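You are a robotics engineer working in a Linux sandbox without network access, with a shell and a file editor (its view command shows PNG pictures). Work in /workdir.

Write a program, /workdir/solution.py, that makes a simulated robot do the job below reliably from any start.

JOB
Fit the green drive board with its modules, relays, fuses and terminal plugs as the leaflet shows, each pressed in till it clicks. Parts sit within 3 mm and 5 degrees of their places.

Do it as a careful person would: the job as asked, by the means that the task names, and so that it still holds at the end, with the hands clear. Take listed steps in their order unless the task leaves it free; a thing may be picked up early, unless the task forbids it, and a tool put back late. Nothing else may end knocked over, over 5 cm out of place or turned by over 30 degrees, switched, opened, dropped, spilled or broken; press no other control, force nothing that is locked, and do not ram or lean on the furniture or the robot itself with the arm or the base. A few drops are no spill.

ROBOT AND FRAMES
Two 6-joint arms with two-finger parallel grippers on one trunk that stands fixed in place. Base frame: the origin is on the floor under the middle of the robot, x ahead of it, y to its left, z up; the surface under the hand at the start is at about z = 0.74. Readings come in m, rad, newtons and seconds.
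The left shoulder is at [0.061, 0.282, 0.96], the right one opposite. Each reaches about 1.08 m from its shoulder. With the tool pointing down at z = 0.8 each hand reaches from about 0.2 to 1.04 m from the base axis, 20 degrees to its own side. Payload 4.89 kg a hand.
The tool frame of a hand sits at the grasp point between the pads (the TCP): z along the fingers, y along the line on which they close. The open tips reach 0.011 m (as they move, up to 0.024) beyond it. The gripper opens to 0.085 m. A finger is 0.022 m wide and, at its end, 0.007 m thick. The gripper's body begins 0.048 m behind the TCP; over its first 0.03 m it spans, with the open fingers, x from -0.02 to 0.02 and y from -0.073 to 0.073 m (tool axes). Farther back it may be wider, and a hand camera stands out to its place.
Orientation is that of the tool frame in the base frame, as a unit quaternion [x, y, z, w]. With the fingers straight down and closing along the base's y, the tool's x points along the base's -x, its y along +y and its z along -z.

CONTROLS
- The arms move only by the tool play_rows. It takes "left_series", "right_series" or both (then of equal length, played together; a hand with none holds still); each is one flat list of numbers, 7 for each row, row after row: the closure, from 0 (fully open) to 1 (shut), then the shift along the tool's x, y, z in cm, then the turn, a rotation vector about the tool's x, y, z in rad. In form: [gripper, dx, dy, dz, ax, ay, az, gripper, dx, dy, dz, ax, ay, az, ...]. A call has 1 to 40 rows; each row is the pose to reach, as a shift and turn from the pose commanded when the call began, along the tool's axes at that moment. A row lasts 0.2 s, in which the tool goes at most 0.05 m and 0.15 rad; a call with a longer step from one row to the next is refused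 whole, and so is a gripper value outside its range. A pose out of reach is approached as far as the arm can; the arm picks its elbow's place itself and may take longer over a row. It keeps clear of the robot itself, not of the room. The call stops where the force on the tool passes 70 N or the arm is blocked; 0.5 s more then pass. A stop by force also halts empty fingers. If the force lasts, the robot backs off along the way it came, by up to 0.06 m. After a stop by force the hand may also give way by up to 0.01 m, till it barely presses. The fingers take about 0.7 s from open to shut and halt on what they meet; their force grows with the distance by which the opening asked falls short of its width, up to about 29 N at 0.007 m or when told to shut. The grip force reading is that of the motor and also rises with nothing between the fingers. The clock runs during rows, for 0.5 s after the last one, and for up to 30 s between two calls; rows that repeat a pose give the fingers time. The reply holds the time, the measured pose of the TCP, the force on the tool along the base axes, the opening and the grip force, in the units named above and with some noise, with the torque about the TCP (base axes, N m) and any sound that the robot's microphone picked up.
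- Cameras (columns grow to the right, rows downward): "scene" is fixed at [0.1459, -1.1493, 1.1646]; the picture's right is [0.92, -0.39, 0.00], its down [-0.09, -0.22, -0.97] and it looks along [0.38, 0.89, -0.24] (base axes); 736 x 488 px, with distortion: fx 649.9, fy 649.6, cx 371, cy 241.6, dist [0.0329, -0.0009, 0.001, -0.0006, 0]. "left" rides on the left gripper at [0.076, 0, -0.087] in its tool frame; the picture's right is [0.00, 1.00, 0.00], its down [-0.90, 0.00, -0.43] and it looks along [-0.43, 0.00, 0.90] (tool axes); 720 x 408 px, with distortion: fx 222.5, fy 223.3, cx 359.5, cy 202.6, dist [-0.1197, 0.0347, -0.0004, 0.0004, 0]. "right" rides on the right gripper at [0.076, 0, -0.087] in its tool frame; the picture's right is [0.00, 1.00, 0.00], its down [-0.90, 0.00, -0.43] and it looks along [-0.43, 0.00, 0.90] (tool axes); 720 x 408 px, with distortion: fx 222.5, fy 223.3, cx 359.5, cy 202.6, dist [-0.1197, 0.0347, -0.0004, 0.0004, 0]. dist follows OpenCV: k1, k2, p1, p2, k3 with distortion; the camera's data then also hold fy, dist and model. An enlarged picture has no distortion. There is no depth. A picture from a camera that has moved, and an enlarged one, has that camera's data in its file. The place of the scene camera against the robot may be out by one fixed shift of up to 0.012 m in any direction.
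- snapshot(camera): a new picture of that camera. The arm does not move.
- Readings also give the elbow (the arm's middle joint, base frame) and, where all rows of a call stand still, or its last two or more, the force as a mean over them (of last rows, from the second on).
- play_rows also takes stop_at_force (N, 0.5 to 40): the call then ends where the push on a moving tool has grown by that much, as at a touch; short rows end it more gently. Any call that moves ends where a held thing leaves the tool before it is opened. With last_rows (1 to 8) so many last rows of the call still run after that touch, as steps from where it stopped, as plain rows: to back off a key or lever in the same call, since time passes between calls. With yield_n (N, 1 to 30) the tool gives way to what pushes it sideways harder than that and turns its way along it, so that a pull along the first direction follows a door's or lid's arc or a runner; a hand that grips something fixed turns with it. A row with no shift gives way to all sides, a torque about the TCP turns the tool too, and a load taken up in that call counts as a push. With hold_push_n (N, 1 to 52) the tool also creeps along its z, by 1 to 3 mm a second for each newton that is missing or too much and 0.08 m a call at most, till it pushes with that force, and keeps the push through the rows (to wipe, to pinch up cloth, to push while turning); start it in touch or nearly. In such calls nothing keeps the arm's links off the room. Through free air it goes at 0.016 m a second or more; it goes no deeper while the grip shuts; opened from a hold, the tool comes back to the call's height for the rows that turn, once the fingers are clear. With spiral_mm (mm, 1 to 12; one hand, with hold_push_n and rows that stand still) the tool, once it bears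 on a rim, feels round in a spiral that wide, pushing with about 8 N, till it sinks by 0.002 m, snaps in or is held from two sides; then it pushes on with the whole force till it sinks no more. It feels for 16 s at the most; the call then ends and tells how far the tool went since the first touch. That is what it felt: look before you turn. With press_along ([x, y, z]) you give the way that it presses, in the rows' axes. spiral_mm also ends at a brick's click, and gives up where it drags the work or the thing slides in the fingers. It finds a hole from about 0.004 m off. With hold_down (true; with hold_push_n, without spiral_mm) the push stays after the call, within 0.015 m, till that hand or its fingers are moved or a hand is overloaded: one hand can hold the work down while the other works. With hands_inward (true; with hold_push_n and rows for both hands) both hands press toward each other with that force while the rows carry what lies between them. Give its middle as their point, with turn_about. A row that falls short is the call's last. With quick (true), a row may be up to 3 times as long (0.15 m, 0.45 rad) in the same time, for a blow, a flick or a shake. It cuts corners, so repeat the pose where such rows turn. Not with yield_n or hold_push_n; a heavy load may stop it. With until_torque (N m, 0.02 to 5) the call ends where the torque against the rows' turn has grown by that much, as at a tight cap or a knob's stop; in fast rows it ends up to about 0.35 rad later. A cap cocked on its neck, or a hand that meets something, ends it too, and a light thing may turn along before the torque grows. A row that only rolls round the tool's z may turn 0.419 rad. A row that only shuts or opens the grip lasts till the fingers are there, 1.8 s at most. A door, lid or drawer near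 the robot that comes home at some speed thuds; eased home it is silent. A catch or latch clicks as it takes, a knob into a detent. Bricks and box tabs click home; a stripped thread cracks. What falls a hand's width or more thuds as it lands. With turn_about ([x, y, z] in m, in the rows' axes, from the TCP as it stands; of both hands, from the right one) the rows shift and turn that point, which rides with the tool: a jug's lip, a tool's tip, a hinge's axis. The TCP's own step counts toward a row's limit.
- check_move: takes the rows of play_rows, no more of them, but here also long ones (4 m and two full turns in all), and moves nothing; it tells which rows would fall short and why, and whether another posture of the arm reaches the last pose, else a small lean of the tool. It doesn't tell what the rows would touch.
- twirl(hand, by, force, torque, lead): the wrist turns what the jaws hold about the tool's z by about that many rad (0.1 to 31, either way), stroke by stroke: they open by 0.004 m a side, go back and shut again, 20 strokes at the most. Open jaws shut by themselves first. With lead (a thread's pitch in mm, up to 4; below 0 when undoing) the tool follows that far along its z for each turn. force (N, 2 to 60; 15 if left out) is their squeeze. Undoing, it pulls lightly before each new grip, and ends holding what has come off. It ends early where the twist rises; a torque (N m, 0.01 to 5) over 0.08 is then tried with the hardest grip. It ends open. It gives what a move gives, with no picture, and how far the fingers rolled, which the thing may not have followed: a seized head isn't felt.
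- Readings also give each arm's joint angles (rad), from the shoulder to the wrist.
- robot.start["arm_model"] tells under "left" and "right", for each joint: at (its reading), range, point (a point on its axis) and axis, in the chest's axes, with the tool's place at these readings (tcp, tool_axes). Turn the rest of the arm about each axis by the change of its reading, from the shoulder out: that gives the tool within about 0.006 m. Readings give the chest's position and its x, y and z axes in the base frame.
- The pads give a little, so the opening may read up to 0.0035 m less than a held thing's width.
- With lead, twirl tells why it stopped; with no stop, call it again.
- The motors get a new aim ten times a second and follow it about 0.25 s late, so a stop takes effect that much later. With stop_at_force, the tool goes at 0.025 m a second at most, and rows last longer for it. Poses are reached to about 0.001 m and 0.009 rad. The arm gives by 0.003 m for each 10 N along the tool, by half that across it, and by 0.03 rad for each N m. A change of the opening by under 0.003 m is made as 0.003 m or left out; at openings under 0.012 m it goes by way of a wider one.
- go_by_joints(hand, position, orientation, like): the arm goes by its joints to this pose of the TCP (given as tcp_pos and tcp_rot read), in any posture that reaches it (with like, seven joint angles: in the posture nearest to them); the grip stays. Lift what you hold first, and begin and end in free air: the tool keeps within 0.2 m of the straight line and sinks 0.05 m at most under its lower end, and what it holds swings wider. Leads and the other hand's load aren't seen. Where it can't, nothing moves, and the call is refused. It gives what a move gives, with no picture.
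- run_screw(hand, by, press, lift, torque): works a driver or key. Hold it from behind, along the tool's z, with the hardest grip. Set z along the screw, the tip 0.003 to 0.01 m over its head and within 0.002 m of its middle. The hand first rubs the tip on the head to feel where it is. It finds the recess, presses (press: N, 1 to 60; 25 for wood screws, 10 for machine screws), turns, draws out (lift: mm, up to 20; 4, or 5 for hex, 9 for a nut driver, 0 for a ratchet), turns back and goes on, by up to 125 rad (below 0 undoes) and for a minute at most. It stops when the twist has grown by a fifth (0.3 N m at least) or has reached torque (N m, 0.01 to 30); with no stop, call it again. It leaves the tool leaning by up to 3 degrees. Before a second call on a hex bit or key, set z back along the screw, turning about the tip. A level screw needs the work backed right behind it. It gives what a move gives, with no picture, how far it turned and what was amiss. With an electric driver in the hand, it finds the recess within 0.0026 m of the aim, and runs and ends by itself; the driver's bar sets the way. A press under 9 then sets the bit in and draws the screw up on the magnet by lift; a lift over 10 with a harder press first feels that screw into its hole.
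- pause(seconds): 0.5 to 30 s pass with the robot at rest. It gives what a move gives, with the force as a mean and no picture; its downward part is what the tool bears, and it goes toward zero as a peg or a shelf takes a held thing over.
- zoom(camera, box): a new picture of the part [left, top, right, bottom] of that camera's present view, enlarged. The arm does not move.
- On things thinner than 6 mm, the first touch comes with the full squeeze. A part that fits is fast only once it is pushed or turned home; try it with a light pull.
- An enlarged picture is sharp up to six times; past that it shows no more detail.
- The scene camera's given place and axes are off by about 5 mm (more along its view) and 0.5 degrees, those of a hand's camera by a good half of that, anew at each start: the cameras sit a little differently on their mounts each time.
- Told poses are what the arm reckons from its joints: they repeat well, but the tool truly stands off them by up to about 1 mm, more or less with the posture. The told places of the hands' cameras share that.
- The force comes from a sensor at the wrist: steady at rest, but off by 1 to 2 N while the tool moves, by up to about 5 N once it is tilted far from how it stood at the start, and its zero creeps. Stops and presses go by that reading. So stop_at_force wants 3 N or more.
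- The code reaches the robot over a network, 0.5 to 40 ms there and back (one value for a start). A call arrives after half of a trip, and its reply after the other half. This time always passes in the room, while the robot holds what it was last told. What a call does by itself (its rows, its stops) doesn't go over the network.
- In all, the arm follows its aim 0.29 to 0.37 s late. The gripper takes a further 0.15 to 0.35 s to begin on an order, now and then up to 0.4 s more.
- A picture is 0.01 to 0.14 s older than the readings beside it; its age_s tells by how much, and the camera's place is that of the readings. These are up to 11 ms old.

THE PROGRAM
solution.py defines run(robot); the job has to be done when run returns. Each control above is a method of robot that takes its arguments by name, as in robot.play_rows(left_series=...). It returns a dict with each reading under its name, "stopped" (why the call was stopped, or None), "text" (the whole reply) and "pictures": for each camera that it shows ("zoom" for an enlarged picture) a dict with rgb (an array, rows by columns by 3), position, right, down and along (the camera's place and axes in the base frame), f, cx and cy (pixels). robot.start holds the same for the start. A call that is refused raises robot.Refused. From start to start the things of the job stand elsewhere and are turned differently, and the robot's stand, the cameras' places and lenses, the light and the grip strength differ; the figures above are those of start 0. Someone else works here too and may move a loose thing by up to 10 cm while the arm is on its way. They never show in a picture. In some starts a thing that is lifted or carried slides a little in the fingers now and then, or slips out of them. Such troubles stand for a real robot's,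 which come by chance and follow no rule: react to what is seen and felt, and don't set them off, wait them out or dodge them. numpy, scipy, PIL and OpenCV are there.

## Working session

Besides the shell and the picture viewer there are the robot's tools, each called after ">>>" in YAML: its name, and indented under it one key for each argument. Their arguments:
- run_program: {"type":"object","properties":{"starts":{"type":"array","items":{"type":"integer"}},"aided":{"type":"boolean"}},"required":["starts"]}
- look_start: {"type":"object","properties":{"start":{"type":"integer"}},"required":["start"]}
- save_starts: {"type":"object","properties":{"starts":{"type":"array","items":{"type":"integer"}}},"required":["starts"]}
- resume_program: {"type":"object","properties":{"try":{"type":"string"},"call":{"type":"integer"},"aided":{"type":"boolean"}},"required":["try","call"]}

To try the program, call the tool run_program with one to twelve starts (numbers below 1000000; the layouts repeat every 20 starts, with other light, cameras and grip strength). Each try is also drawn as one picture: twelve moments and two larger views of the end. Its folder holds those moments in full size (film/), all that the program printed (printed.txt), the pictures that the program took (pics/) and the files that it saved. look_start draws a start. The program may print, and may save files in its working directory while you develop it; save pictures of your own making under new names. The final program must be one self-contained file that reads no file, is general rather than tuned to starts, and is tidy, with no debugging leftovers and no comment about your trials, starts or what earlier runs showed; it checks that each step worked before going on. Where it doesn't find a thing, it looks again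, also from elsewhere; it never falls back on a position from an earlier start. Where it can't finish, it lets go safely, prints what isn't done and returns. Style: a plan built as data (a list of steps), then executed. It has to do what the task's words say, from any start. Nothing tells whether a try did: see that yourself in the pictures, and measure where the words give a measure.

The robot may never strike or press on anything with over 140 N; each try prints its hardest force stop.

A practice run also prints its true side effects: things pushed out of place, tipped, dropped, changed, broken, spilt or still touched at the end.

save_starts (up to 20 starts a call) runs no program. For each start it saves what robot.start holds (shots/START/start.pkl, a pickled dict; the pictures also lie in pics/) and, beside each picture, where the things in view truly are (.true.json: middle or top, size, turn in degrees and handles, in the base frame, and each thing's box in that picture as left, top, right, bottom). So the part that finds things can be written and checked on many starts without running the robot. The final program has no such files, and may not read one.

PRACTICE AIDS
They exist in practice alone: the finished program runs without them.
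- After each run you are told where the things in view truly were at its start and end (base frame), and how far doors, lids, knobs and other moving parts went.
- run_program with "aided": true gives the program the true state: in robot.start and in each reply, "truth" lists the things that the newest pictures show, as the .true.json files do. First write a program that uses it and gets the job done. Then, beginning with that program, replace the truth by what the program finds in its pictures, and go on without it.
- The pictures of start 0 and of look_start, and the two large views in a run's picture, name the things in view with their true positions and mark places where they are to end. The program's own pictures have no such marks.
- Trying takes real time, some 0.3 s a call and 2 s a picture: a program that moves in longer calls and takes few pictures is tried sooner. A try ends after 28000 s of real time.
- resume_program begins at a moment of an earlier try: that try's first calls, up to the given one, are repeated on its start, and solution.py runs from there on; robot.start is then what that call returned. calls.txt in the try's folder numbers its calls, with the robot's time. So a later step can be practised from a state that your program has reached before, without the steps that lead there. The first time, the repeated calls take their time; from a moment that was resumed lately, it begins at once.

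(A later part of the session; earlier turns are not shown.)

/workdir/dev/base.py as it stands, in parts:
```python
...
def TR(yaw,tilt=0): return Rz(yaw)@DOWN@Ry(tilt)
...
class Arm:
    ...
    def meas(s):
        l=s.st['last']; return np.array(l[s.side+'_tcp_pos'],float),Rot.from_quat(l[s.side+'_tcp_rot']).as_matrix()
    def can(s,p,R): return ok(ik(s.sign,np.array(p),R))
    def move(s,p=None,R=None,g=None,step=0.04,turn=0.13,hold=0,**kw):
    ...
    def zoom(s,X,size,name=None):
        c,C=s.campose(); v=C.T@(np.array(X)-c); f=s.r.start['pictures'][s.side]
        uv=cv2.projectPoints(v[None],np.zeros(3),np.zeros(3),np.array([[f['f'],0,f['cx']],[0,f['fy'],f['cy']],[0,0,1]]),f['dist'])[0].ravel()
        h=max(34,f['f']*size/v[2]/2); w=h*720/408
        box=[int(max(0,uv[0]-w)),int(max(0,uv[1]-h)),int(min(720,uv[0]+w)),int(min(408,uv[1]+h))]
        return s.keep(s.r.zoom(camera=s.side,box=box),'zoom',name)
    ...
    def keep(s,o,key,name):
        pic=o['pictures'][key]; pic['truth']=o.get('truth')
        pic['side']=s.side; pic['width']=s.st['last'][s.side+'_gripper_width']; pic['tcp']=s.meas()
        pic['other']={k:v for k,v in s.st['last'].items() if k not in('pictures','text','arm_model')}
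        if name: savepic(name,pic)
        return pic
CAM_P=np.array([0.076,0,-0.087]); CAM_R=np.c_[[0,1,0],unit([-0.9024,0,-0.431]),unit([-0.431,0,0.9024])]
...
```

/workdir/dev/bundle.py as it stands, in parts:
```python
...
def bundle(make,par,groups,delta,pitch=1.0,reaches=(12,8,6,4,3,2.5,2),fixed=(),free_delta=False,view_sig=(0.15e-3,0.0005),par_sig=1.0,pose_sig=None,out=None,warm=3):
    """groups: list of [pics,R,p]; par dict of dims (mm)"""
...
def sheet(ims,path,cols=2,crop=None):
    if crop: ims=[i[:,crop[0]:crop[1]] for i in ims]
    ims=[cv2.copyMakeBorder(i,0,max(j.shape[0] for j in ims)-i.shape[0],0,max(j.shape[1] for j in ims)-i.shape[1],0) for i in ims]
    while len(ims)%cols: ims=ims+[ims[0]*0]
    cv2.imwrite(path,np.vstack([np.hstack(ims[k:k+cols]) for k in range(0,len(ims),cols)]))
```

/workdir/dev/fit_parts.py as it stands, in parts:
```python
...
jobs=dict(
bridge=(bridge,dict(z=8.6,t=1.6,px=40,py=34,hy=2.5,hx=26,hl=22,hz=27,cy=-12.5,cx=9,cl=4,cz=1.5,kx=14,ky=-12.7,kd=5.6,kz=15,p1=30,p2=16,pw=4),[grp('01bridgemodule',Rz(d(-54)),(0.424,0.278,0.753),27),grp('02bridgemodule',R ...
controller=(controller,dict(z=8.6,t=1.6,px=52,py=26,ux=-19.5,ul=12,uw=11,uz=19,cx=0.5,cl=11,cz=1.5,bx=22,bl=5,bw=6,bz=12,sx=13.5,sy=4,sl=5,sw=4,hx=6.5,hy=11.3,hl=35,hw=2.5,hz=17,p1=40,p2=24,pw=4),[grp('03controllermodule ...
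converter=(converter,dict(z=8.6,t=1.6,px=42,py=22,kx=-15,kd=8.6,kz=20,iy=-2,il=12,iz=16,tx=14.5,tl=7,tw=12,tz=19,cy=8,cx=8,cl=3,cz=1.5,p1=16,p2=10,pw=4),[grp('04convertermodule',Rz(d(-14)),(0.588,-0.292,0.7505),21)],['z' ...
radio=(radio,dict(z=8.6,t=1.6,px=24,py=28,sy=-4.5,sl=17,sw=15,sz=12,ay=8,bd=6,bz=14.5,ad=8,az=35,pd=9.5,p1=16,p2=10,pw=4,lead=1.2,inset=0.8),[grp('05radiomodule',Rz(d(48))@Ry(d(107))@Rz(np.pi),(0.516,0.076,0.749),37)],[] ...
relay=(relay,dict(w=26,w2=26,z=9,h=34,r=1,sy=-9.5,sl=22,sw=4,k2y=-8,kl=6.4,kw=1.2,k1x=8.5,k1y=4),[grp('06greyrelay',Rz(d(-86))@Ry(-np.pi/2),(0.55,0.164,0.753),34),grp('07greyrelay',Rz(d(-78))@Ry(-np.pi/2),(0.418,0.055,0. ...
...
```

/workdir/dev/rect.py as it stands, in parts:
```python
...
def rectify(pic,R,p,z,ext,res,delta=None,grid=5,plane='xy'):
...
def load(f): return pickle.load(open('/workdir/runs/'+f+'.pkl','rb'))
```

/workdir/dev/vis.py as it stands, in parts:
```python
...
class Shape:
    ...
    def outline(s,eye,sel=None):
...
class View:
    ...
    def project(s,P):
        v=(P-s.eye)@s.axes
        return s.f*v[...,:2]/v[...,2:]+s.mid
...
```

View /tmp/a.png

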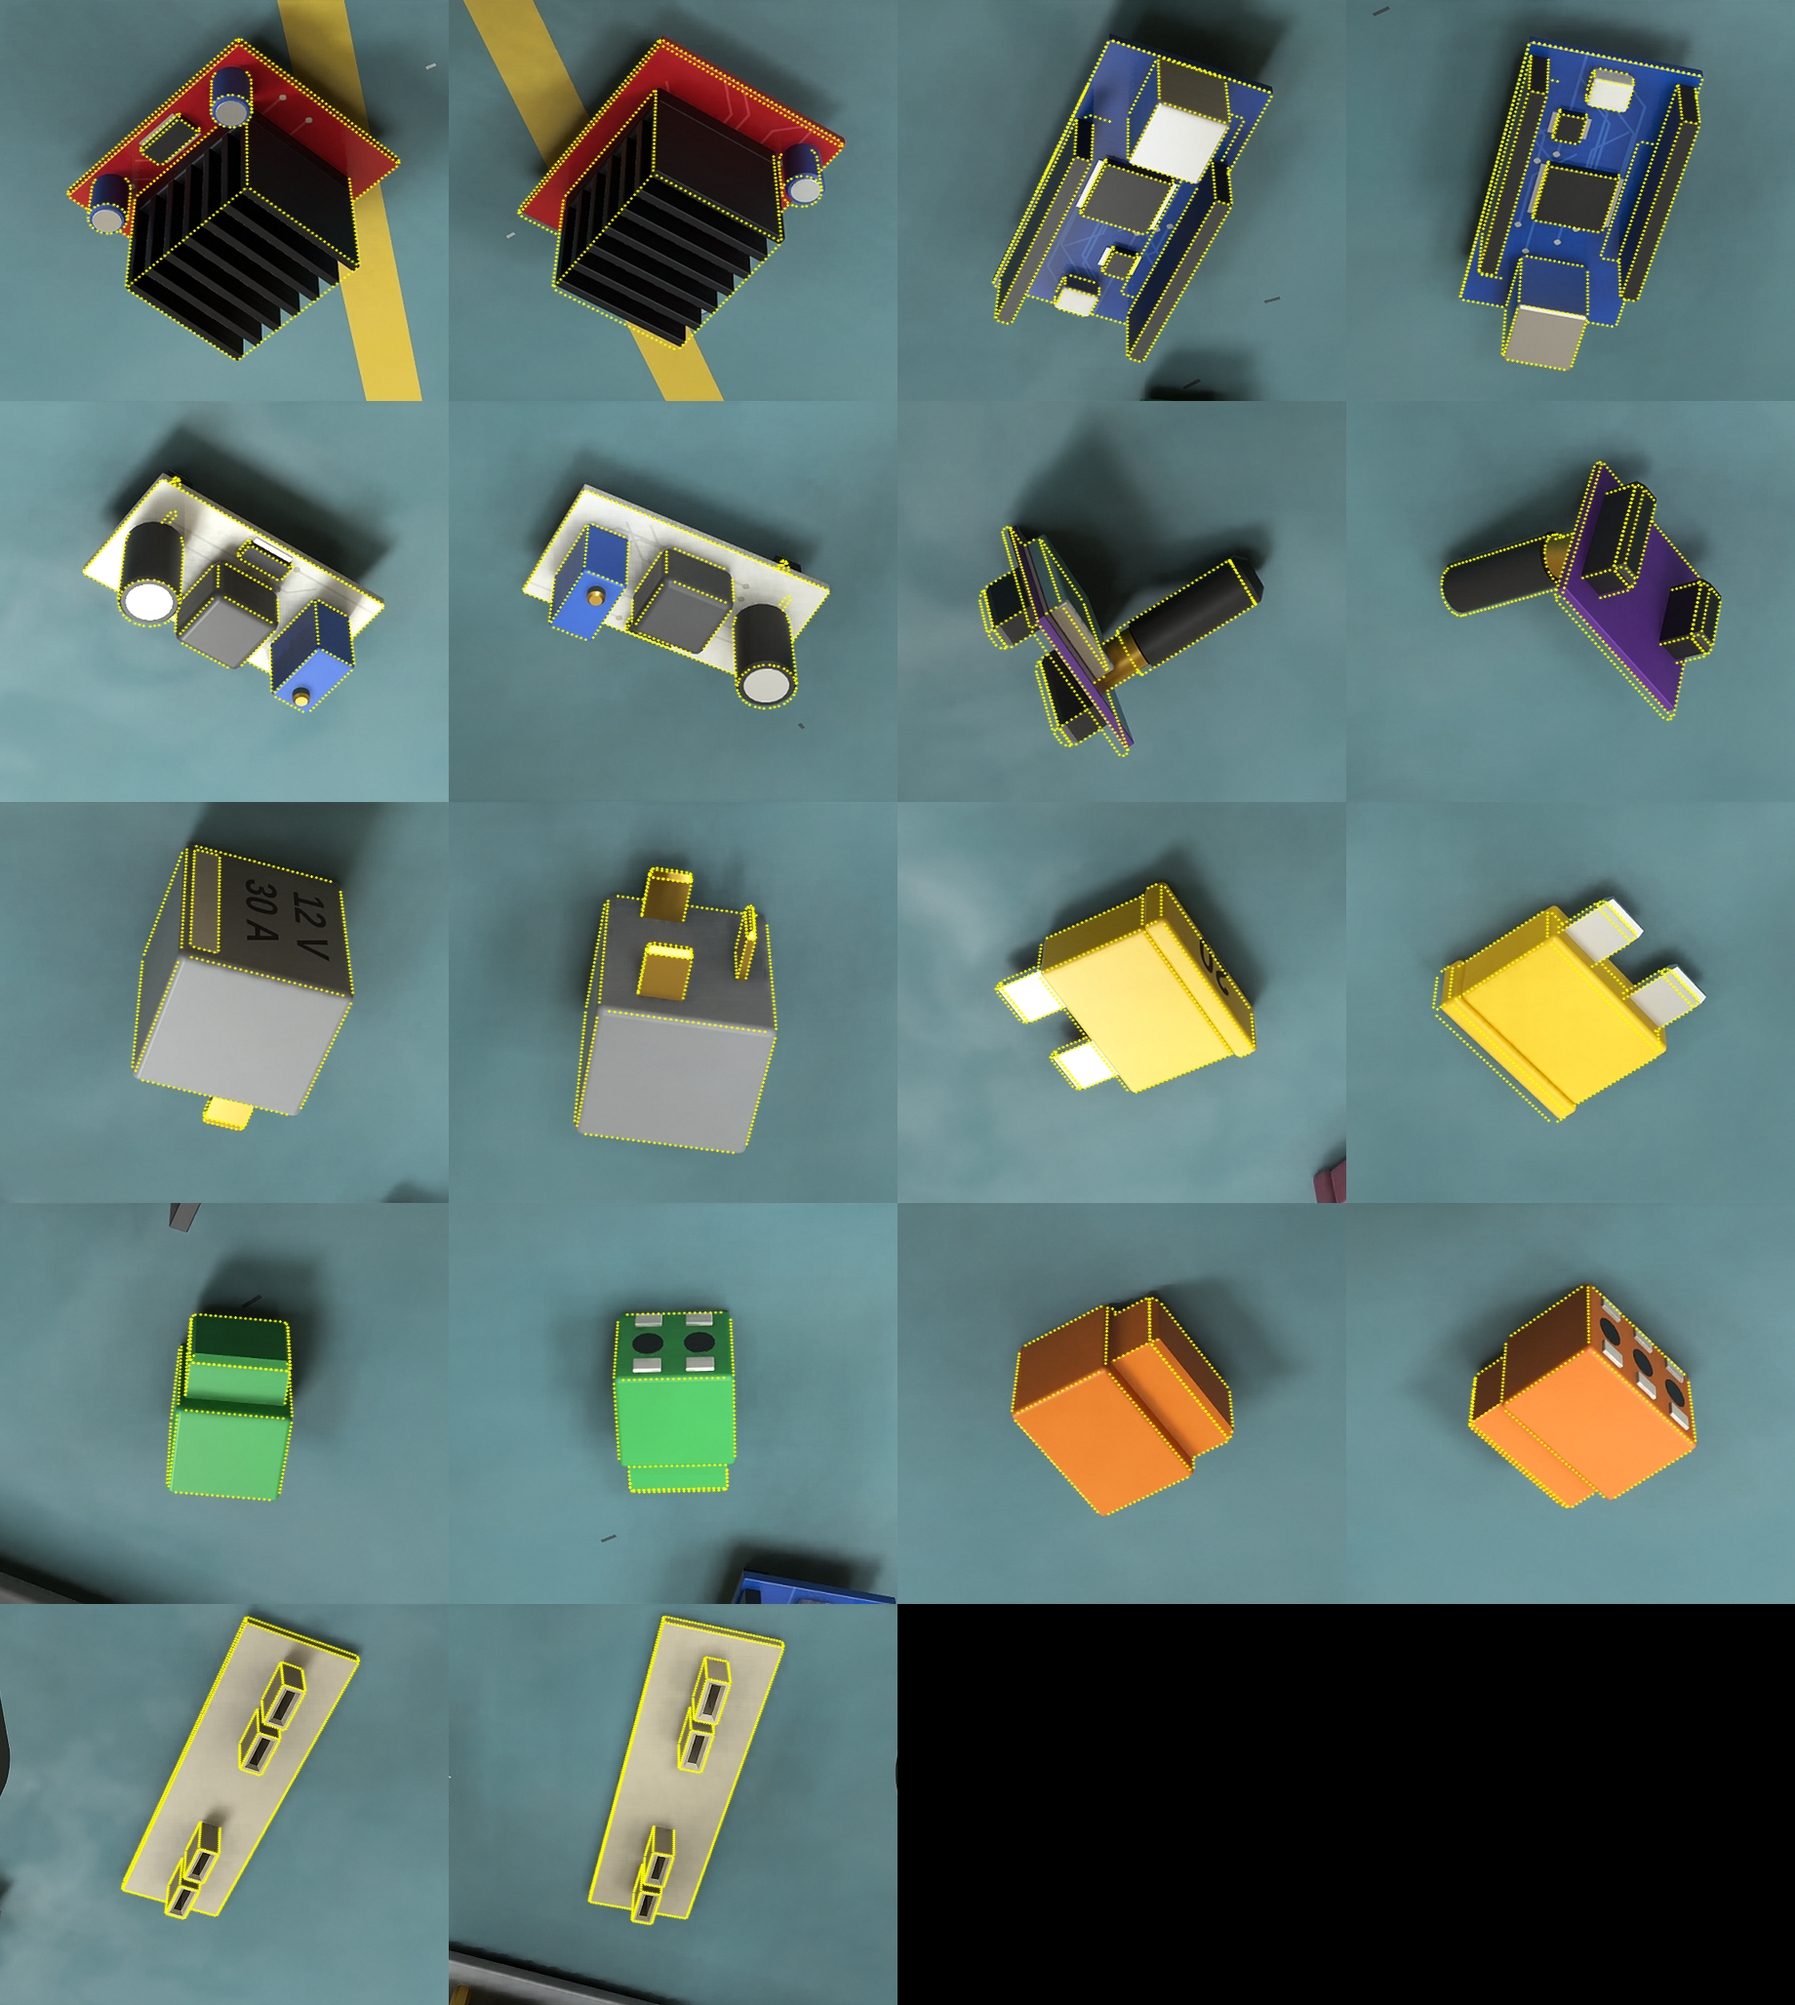

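```bash
cd /workdir/dev; cat > perview.py <<'EOF'
from fit_parts import *
from scipy.ndimage import map_coordinates
def best_shift(v,sh,R,p,k=24):
    i,P,rim,out=sh.outline(R.T@(v.eye-p)); W=P@R.T+p; uv=v.project(W); t=v.project(W+sh.along[i]@R.T*1e-4)-uv; t/=np.linalg.norm(t,axis=1)[:,None]; n=np.c_[-t[:,1],t[:,0]]
    gx=cv2.Sobel(v.soft,-1,1,0)/4; gy=cv2.Sobel(v.soft,-1,0,1)/4
    d=np.arange(-k,k+1); U=np.clip(np.round(uv[:,0,None,None]+d[None,None,:]).astype(int),0,719); V=np.clip(np.round(uv[:,1,None,None]+d[None,:,None]).astype(int),0,410)
    s=np.minimum(np.linalg.norm(gx[V,U]*n[:,0,None,None,None]+gy[V,U]*n[:,1,None,None,None],axis=-1),2).mean(0)
    a,b=np.unravel_index(s.argmax(),s.shape); return d[b],d[a],s.max().round(2)
for nm in ('relay','fuse','green','bridge','radio'):
    f,par,G,fx=jobs[nm]
    x,_,ims=bundle(f,par,G,D,pitch=0.8,fixed=fx,reaches=(9,8,6,5,4,3,2.5),view_sig=(0.2e-3,0.0005))
    sh=Shape(f(**{**par,**x}),0.8)
    for pics,R,p in G:
        print([tuple(map(float,best_shift(View(q,D),sh,R,p)))+(q['age_s'],) for q in pics])
EOF
python3 perview.py | grep '^\['
```

```text
[(4.0, 1.0, 1.59, 0.098), (1.0, -1.0, 1.46, 0.106), (2.0, 0.0, 1.34, 0.08), (1.0, 1.0, 1.13, 0.088), (1.0, 0.0, 1.53, 0.086), (2.0, 0.0, 1.49, 0.093), (1.0, -1.0, 1.81, 0.104)]
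[(3.0, 0.0, 1.51, 0.082), (1.0, 0.0, 1.53, 0.099), (2.0, 1.0, 1.4, 0.084), (1.0, -1.0, 1.2, 0.081), (2.0, 0.0, 1.51, 0.089), (2.0, 0.0, 1.51, 0.097), (-1.0, 0.0, 1.85, 0.107)]
[(2.0, 0.0, 1.92, 0.085), (2.0, -1.0, 1.69, 0.093), (0.0, 0.0, 1.89, 0.077), (3.0, -1.0, 1.99, 0.085), (4.0, -1.0, 1.82, 0.093), (3.0, 0.0, 1.89, 0.1), (-2.0, -2.0, 1.73, 0.078)]
[(2.0, -1.0, 1.75, 0.088), (2.0, 0.0, 1.86, 0.086), (0.0, -1.0, 1.7, 0.084), (1.0, 0.0, 1.5, 0.102), (2.0, 0.0, 1.63, 0.076), (2.0, -1.0, 1.87, 0.084), (0.0, 0.0, 2.0, 0.104)]
[(4.0, -1.0, 1.5, 0.092), (1.0, 0.0, 1.74, 0.09), (1.0, -2.0, 1.5, 0.087), (2.0, 0.0, 1.02, 0.095), (3.0, 1.0, 1.35, 0.08), (3.0, -2.0, 1.5, 0.087), (-1.0, 2.0, 1.82, 0.108)]
[(2.0, -4.0, 1.42, 0.085), (3.0, -2.0, 1.51, 0.103), (3.0, -1.0, 1.53, 0.078), (2.0, 0.0, 1.25, 0.085), (2.0, 0.0, 1.21, 0.083), (1.0, -1.0, 1.39, 0.091), (-2.0, 3.0, 1.82, 0.101)]
[(4.0, 1.0, 1.79, 0.075), (0.0, -1.0, 1.72, 0.083), (1.0, -4.0, 1.64, 0.091), (3.0, -4.0, 1.81, 0.089), (5.0, -2.0, 1.67, 0.086), (-1.0, 2.0, 1.78, 0.097)]
[(2.0, 2.0, 1.43, 0.108), (2.0, -2.0, 1.73, 0.082), (2.0, -2.0, 1.82, 0.09), (1.0, -1.0, 1.64, 0.098), (1.0, -2.0, 1.77, 0.105), (3.0, -4.0, 1.8, 0.08), (0.0, 4.0, 1.76, 0.09)]
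[(1.0, -7.0, 1.63, 0.081), (3.0, -7.0, 1.54, 0.079), (3.0, -5.0, 1.43, 0.077), (3.0, -2.0, 1.24, 0.084), (1.0, -2.0, 1.25, 0.092), (1.0, -5.0, 1.55, 0.1), (2.0, 0.0, 1.43, 0.077)]
```

```bash
cd /workdir/dev; cat > pv2.py <<'EOF'
from fit_parts import *
out=[]
for nm,js in (('fuse',[4]),('relay',[4]),('radio',[1,4])):
    f,par,G,fx=jobs[nm]
    x,_,ims=bundle(f,par,G,D,pitch=0.8,fixed=fx,reaches=(14,12,12,10,9,8,6,5,4,3,2.5),view_sig=(0.4e-3,0.0005))
    out+=[cv2.resize(ims[j][:,150:570],None,fx=2,fy=2,interpolation=cv2.INTER_CUBIC) for j in js]
sheet(out,'/tmp/a.png')
EOF
python3 pv2.py
```

```text
w=27.99 t=7.75 z=9.04 m=27.15 h=30.64 w2=29.17 t2=8.73 r=0.61 fd=8.00 kl=8.11 kw=1.24
  median resid 0.1 view shifts mm [0.47 0.2  0.24] delta [ 0.00051 -0.00123 -0.00088 -0.00029 -0.00433 -0.00557]
  pose [ 0.42192 -0.04726  0.74229] [1.415e+02 1.000e-02 8.835e+01] lowest 0.7393
  pose [ 0.50068 -0.0393   0.74241] [-1.980e+01 -2.000e-02  8.851e+01] lowest 0.73937
w=26.03 w2=25.99 z=8.99 h=34.02 r=1.33 sy=-9.46 sl=22.11(±0.12) sw=4.11 k2y=-8.00 kl=6.47 kw=1.26 k1x=8.48 k1y=4.00
  median resid 0.13 view shifts mm [0.53 0.18 0.48] delta [ 0.00051 -0.00123 -0.00088 -0.00029 -0.00433 -0.00557]
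  pose [0.55107 0.1468  0.75167] [-137.72  -89.91   51.45] lowest 0.73998
  pose [0.42151 0.03874 0.75165] [-141.76  -89.93   64.34] lowest 0.73996
z=8.64 t=1.59 px=23.78 py=27.90 sy=-4.51 sl=17.86(±0.10) sw=15.01 sz=12.05 ay=8.97 bd=6.47 bz=15.42 ad=7.86 az=35.57 pd=9.49 p1=15.99 p2=10.02 pw=4.43 lead=0.70 inset=0.84
  median resid 0.21 view shifts mm [0.41 0.64 0.35] delta [ 0.00051 -0.00123 -0.00088 -0.00029 -0.00433 -0.00557]
  pose [0.50385 0.06291 0.75276] [ 48.17 -73.76 179.93] lowest 0.73892
```

View /tmp/a.png

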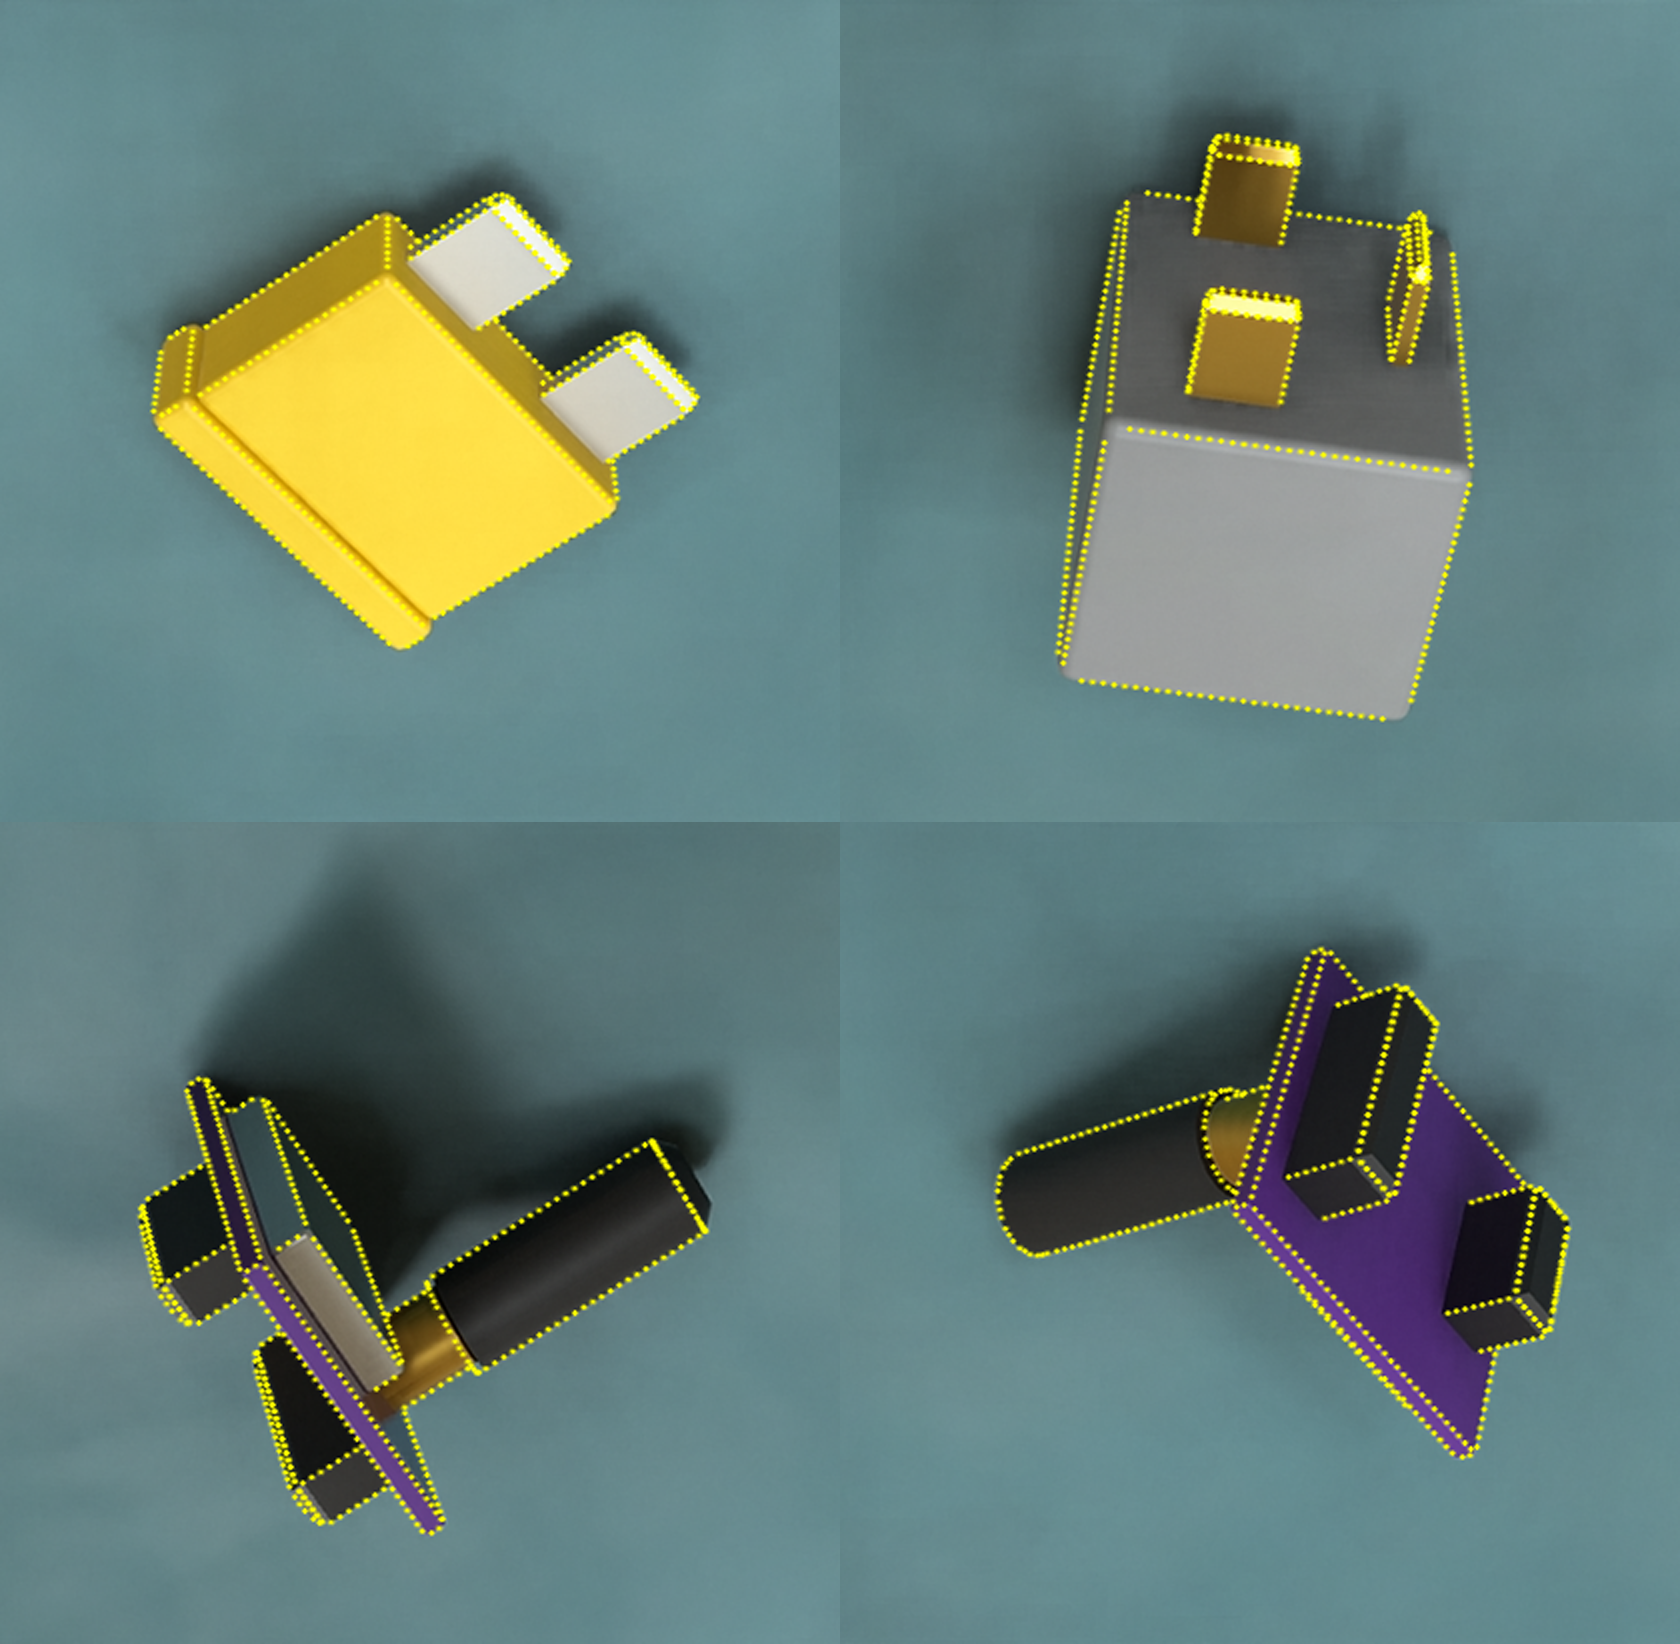

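```bash
cd /workdir/dev; cat > fing.py <<'EOF'
from rect import *
from base import CAM_P,CAM_R
_,D=pickle.load(open('board.pkl','rb'))
C=Rot.from_matrix(np.c_[[0,1,0],[-0.9024,0,-0.431],[-0.431,0,0.9024]]).as_matrix()
D=D.copy(); D[:3]+=C.T@[0,0,-0.0013]
for f in ['005_start8/fing_0','005_start8/fing_0.5','005_start8/00driveboard_2','005_start8/06greyrelay_4','005_start8/grip_0.0_0']:
    p=load(f); t,R=p['tcp']; print(R.T@(p['position']-t),(R.T@np.c_[p['right'],p['down'],p['along']]).round(4).T.tolist())
def gam(i): return (255*(i/255.)**0.5).astype('u1')
ims=[]
p=load('005_start8/fing_0'); t,R=p['tcp']
for s in (-1,1): ims.append(gam(rectify(p,R,t,s*42.6,(-16,16,-32,16),0.08,D,plane='xz')))
p=load('005_start8/fing_0.5'); t,R=p['tcp']
ims.append(gam(rectify(p,R,t,11,(-40,40,-20,28),0.08,D,plane='yz')))
a=np.hstack(ims)
ims=[]
for f,pl in (('grip_0.0_0','xz'),('grip_1.6_0.65','yz'),('grip_1.6_0','yz')):
    p=load('005_start8/'+f); o=p['other']; R=Rot.from_quat(o['right_tcp_rot']).as_matrix(); t=np.array(o['right_tcp_pos'])
    ims.append(gam(rectify(p,R,t,0,(-90,110 if pl=='xz' else 90,-160,35),0.31,plane=pl,grid=10)))
b=np.hstack(ims); w=min(a.shape[1],b.shape[1]); cv2.imwrite('/tmp/a.png',np.vstack([a[:,:w],b[:,:w]]))
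EOF
python3 fing.py
```

```text
[ 0.0767 -0.0004 -0.0875] [[0.0004, 1.0, -0.0006], [-0.9023, 0.0002, -0.4311], [-0.4311, 0.0007, 0.9023]]
[ 0.0767 -0.0004 -0.0876] [[0.0004, 1.0, -0.0006], [-0.9023, 0.0002, -0.4311], [-0.4311, 0.0007, 0.9023]]
[ 0.07658771 -0.00028849 -0.08766744] [[-0.001, 1.0, -0.0011], [-0.9022, -0.0014, -0.4312], [-0.4312, 0.0007, 0.9022]]
[ 0.07639644  0.00054223 -0.08751926] [[-0.0013, 1.0, 0.0023], [-0.9023, -0.0002, -0.4312], [-0.4312, -0.0027, 0.9022]]
[ 0.07613607  0.         -0.08676197] [[-0.0005, 1.0, -0.0], [-0.9034, -0.0005, -0.4288], [-0.4288, -0.0001, 0.9034]]
```

View /tmp/a.png

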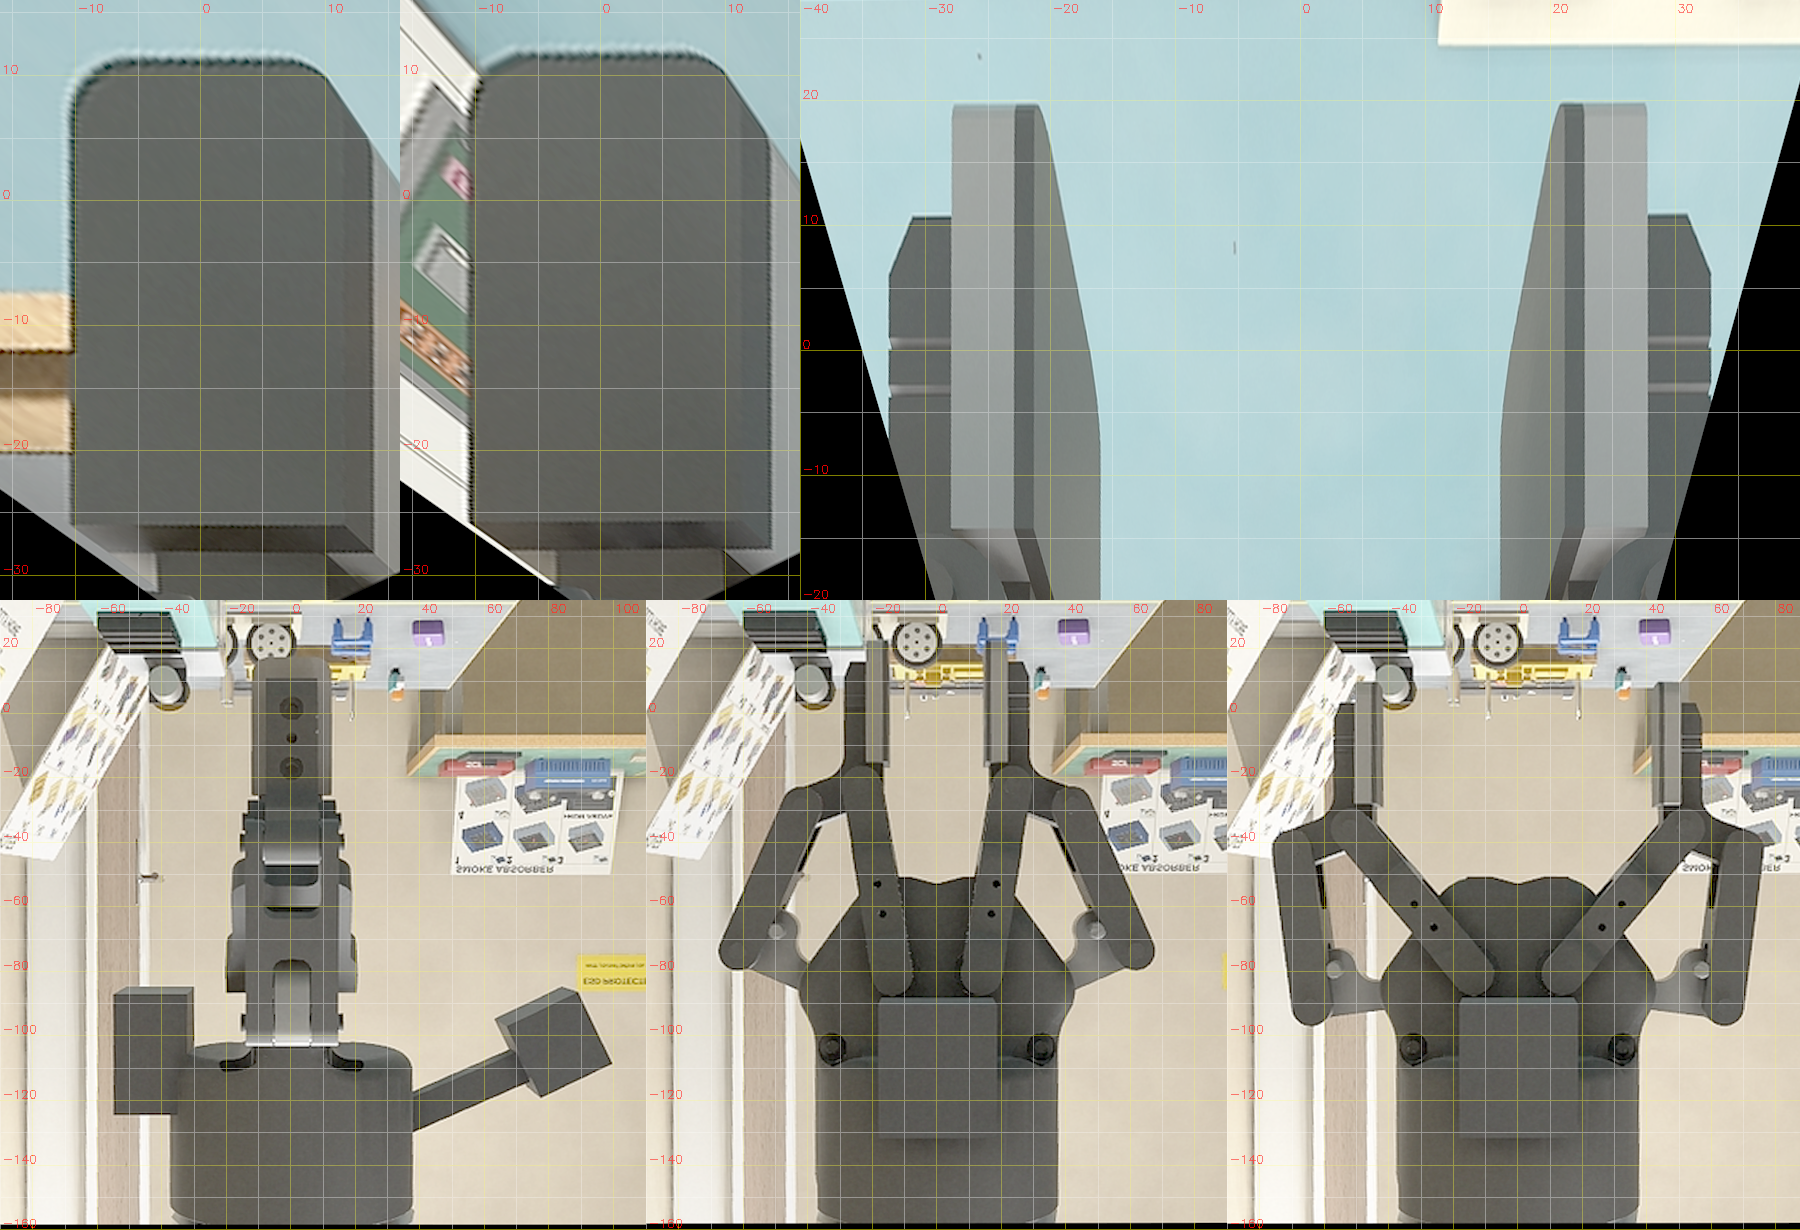

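```bash
cd /workdir; cat > solution.py <<'EOF'
import sys; sys.path.insert(0,'/workdir/dev')
from base import *
def run(robot):
    t0=time.time()
    st={'last':robot.start}
    L=Arm(robot,'left',st); R=Arm(robot,'right',st)
    T=robot.start['truth']
    pickle.dump(robot.start,open('start.pkl','wb'))
    for A,y in ((L,0.22),(R,-0.28)):
        for j,x in enumerate((0.76,0.58,0.38)):
            A.move([x+0.076,y,1.053],TR(0),hold=1)
            A.keep(robot.zoom(camera=A.side,box=[144,0,576,245]),'zoom',f'survey_{A.side}_{j}')
        for g in (0,0.5):
            A.move(g=g,hold=4)
            A.zoom(A.meas()[0]+np.array([0,0,0.003 if g<0.4 else -0.004]),0.066 if g<0.4 else 0.04,f'fing_{A.side}_{g}')
        A.move([0.40,0.6*A.sign,1.08],TR(0),g=0)
    things=[t for t in T if any(k in t['name'] for k in ('module','relay','w fuse','k fuse','plug'))]
    board=[t for t in T if 'board' in t['name']][0]
    for A in (L,R):
        c=np.array(board['centre'])
        for j,(yaw,tilt) in enumerate([(0,0),(1.3,0),(-1.3,0),(0.2,-0.5)]):
            Rm=TR(yaw,tilt); cam=c+Rm@np.array([0.07,0,-0.22])
            if not A.can(cam-Rm@CAM_P,Rm): continue
            A.move(cam-Rm@CAM_P,Rm,hold=2); A.zoom(c,0.2,f'board_{A.side}_{j}')
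        for k,t in enumerate(things):
            c=np.array(t['centre']); nm=t['name'].split(); nm=nm[0]+nm[-1]
            if (c[1]>0)!=(A is L): continue
            p=np.array([c[0],c[1],0.815]); Rm=TR(0)
            if not A.can(p,Rm): Rm=TR(0,-0.35); p[0]-=0.03
            if not A.can(p,Rm): print('skip',t); continue
            if A.p[2]>0.9: A.move([p[0],p[1],0.9],Rm)
            A.move(p,Rm,hold=1)
            A.zoom(c,0.085,f'part_{k:02d}{nm}')
        A.move(A.p+[0,0,0.1]); A.move([0.40,0.6*A.sign,1.08],TR(0),g=0)
    print('real',time.time()-t0)
EOF
```

```text
(no output)
```

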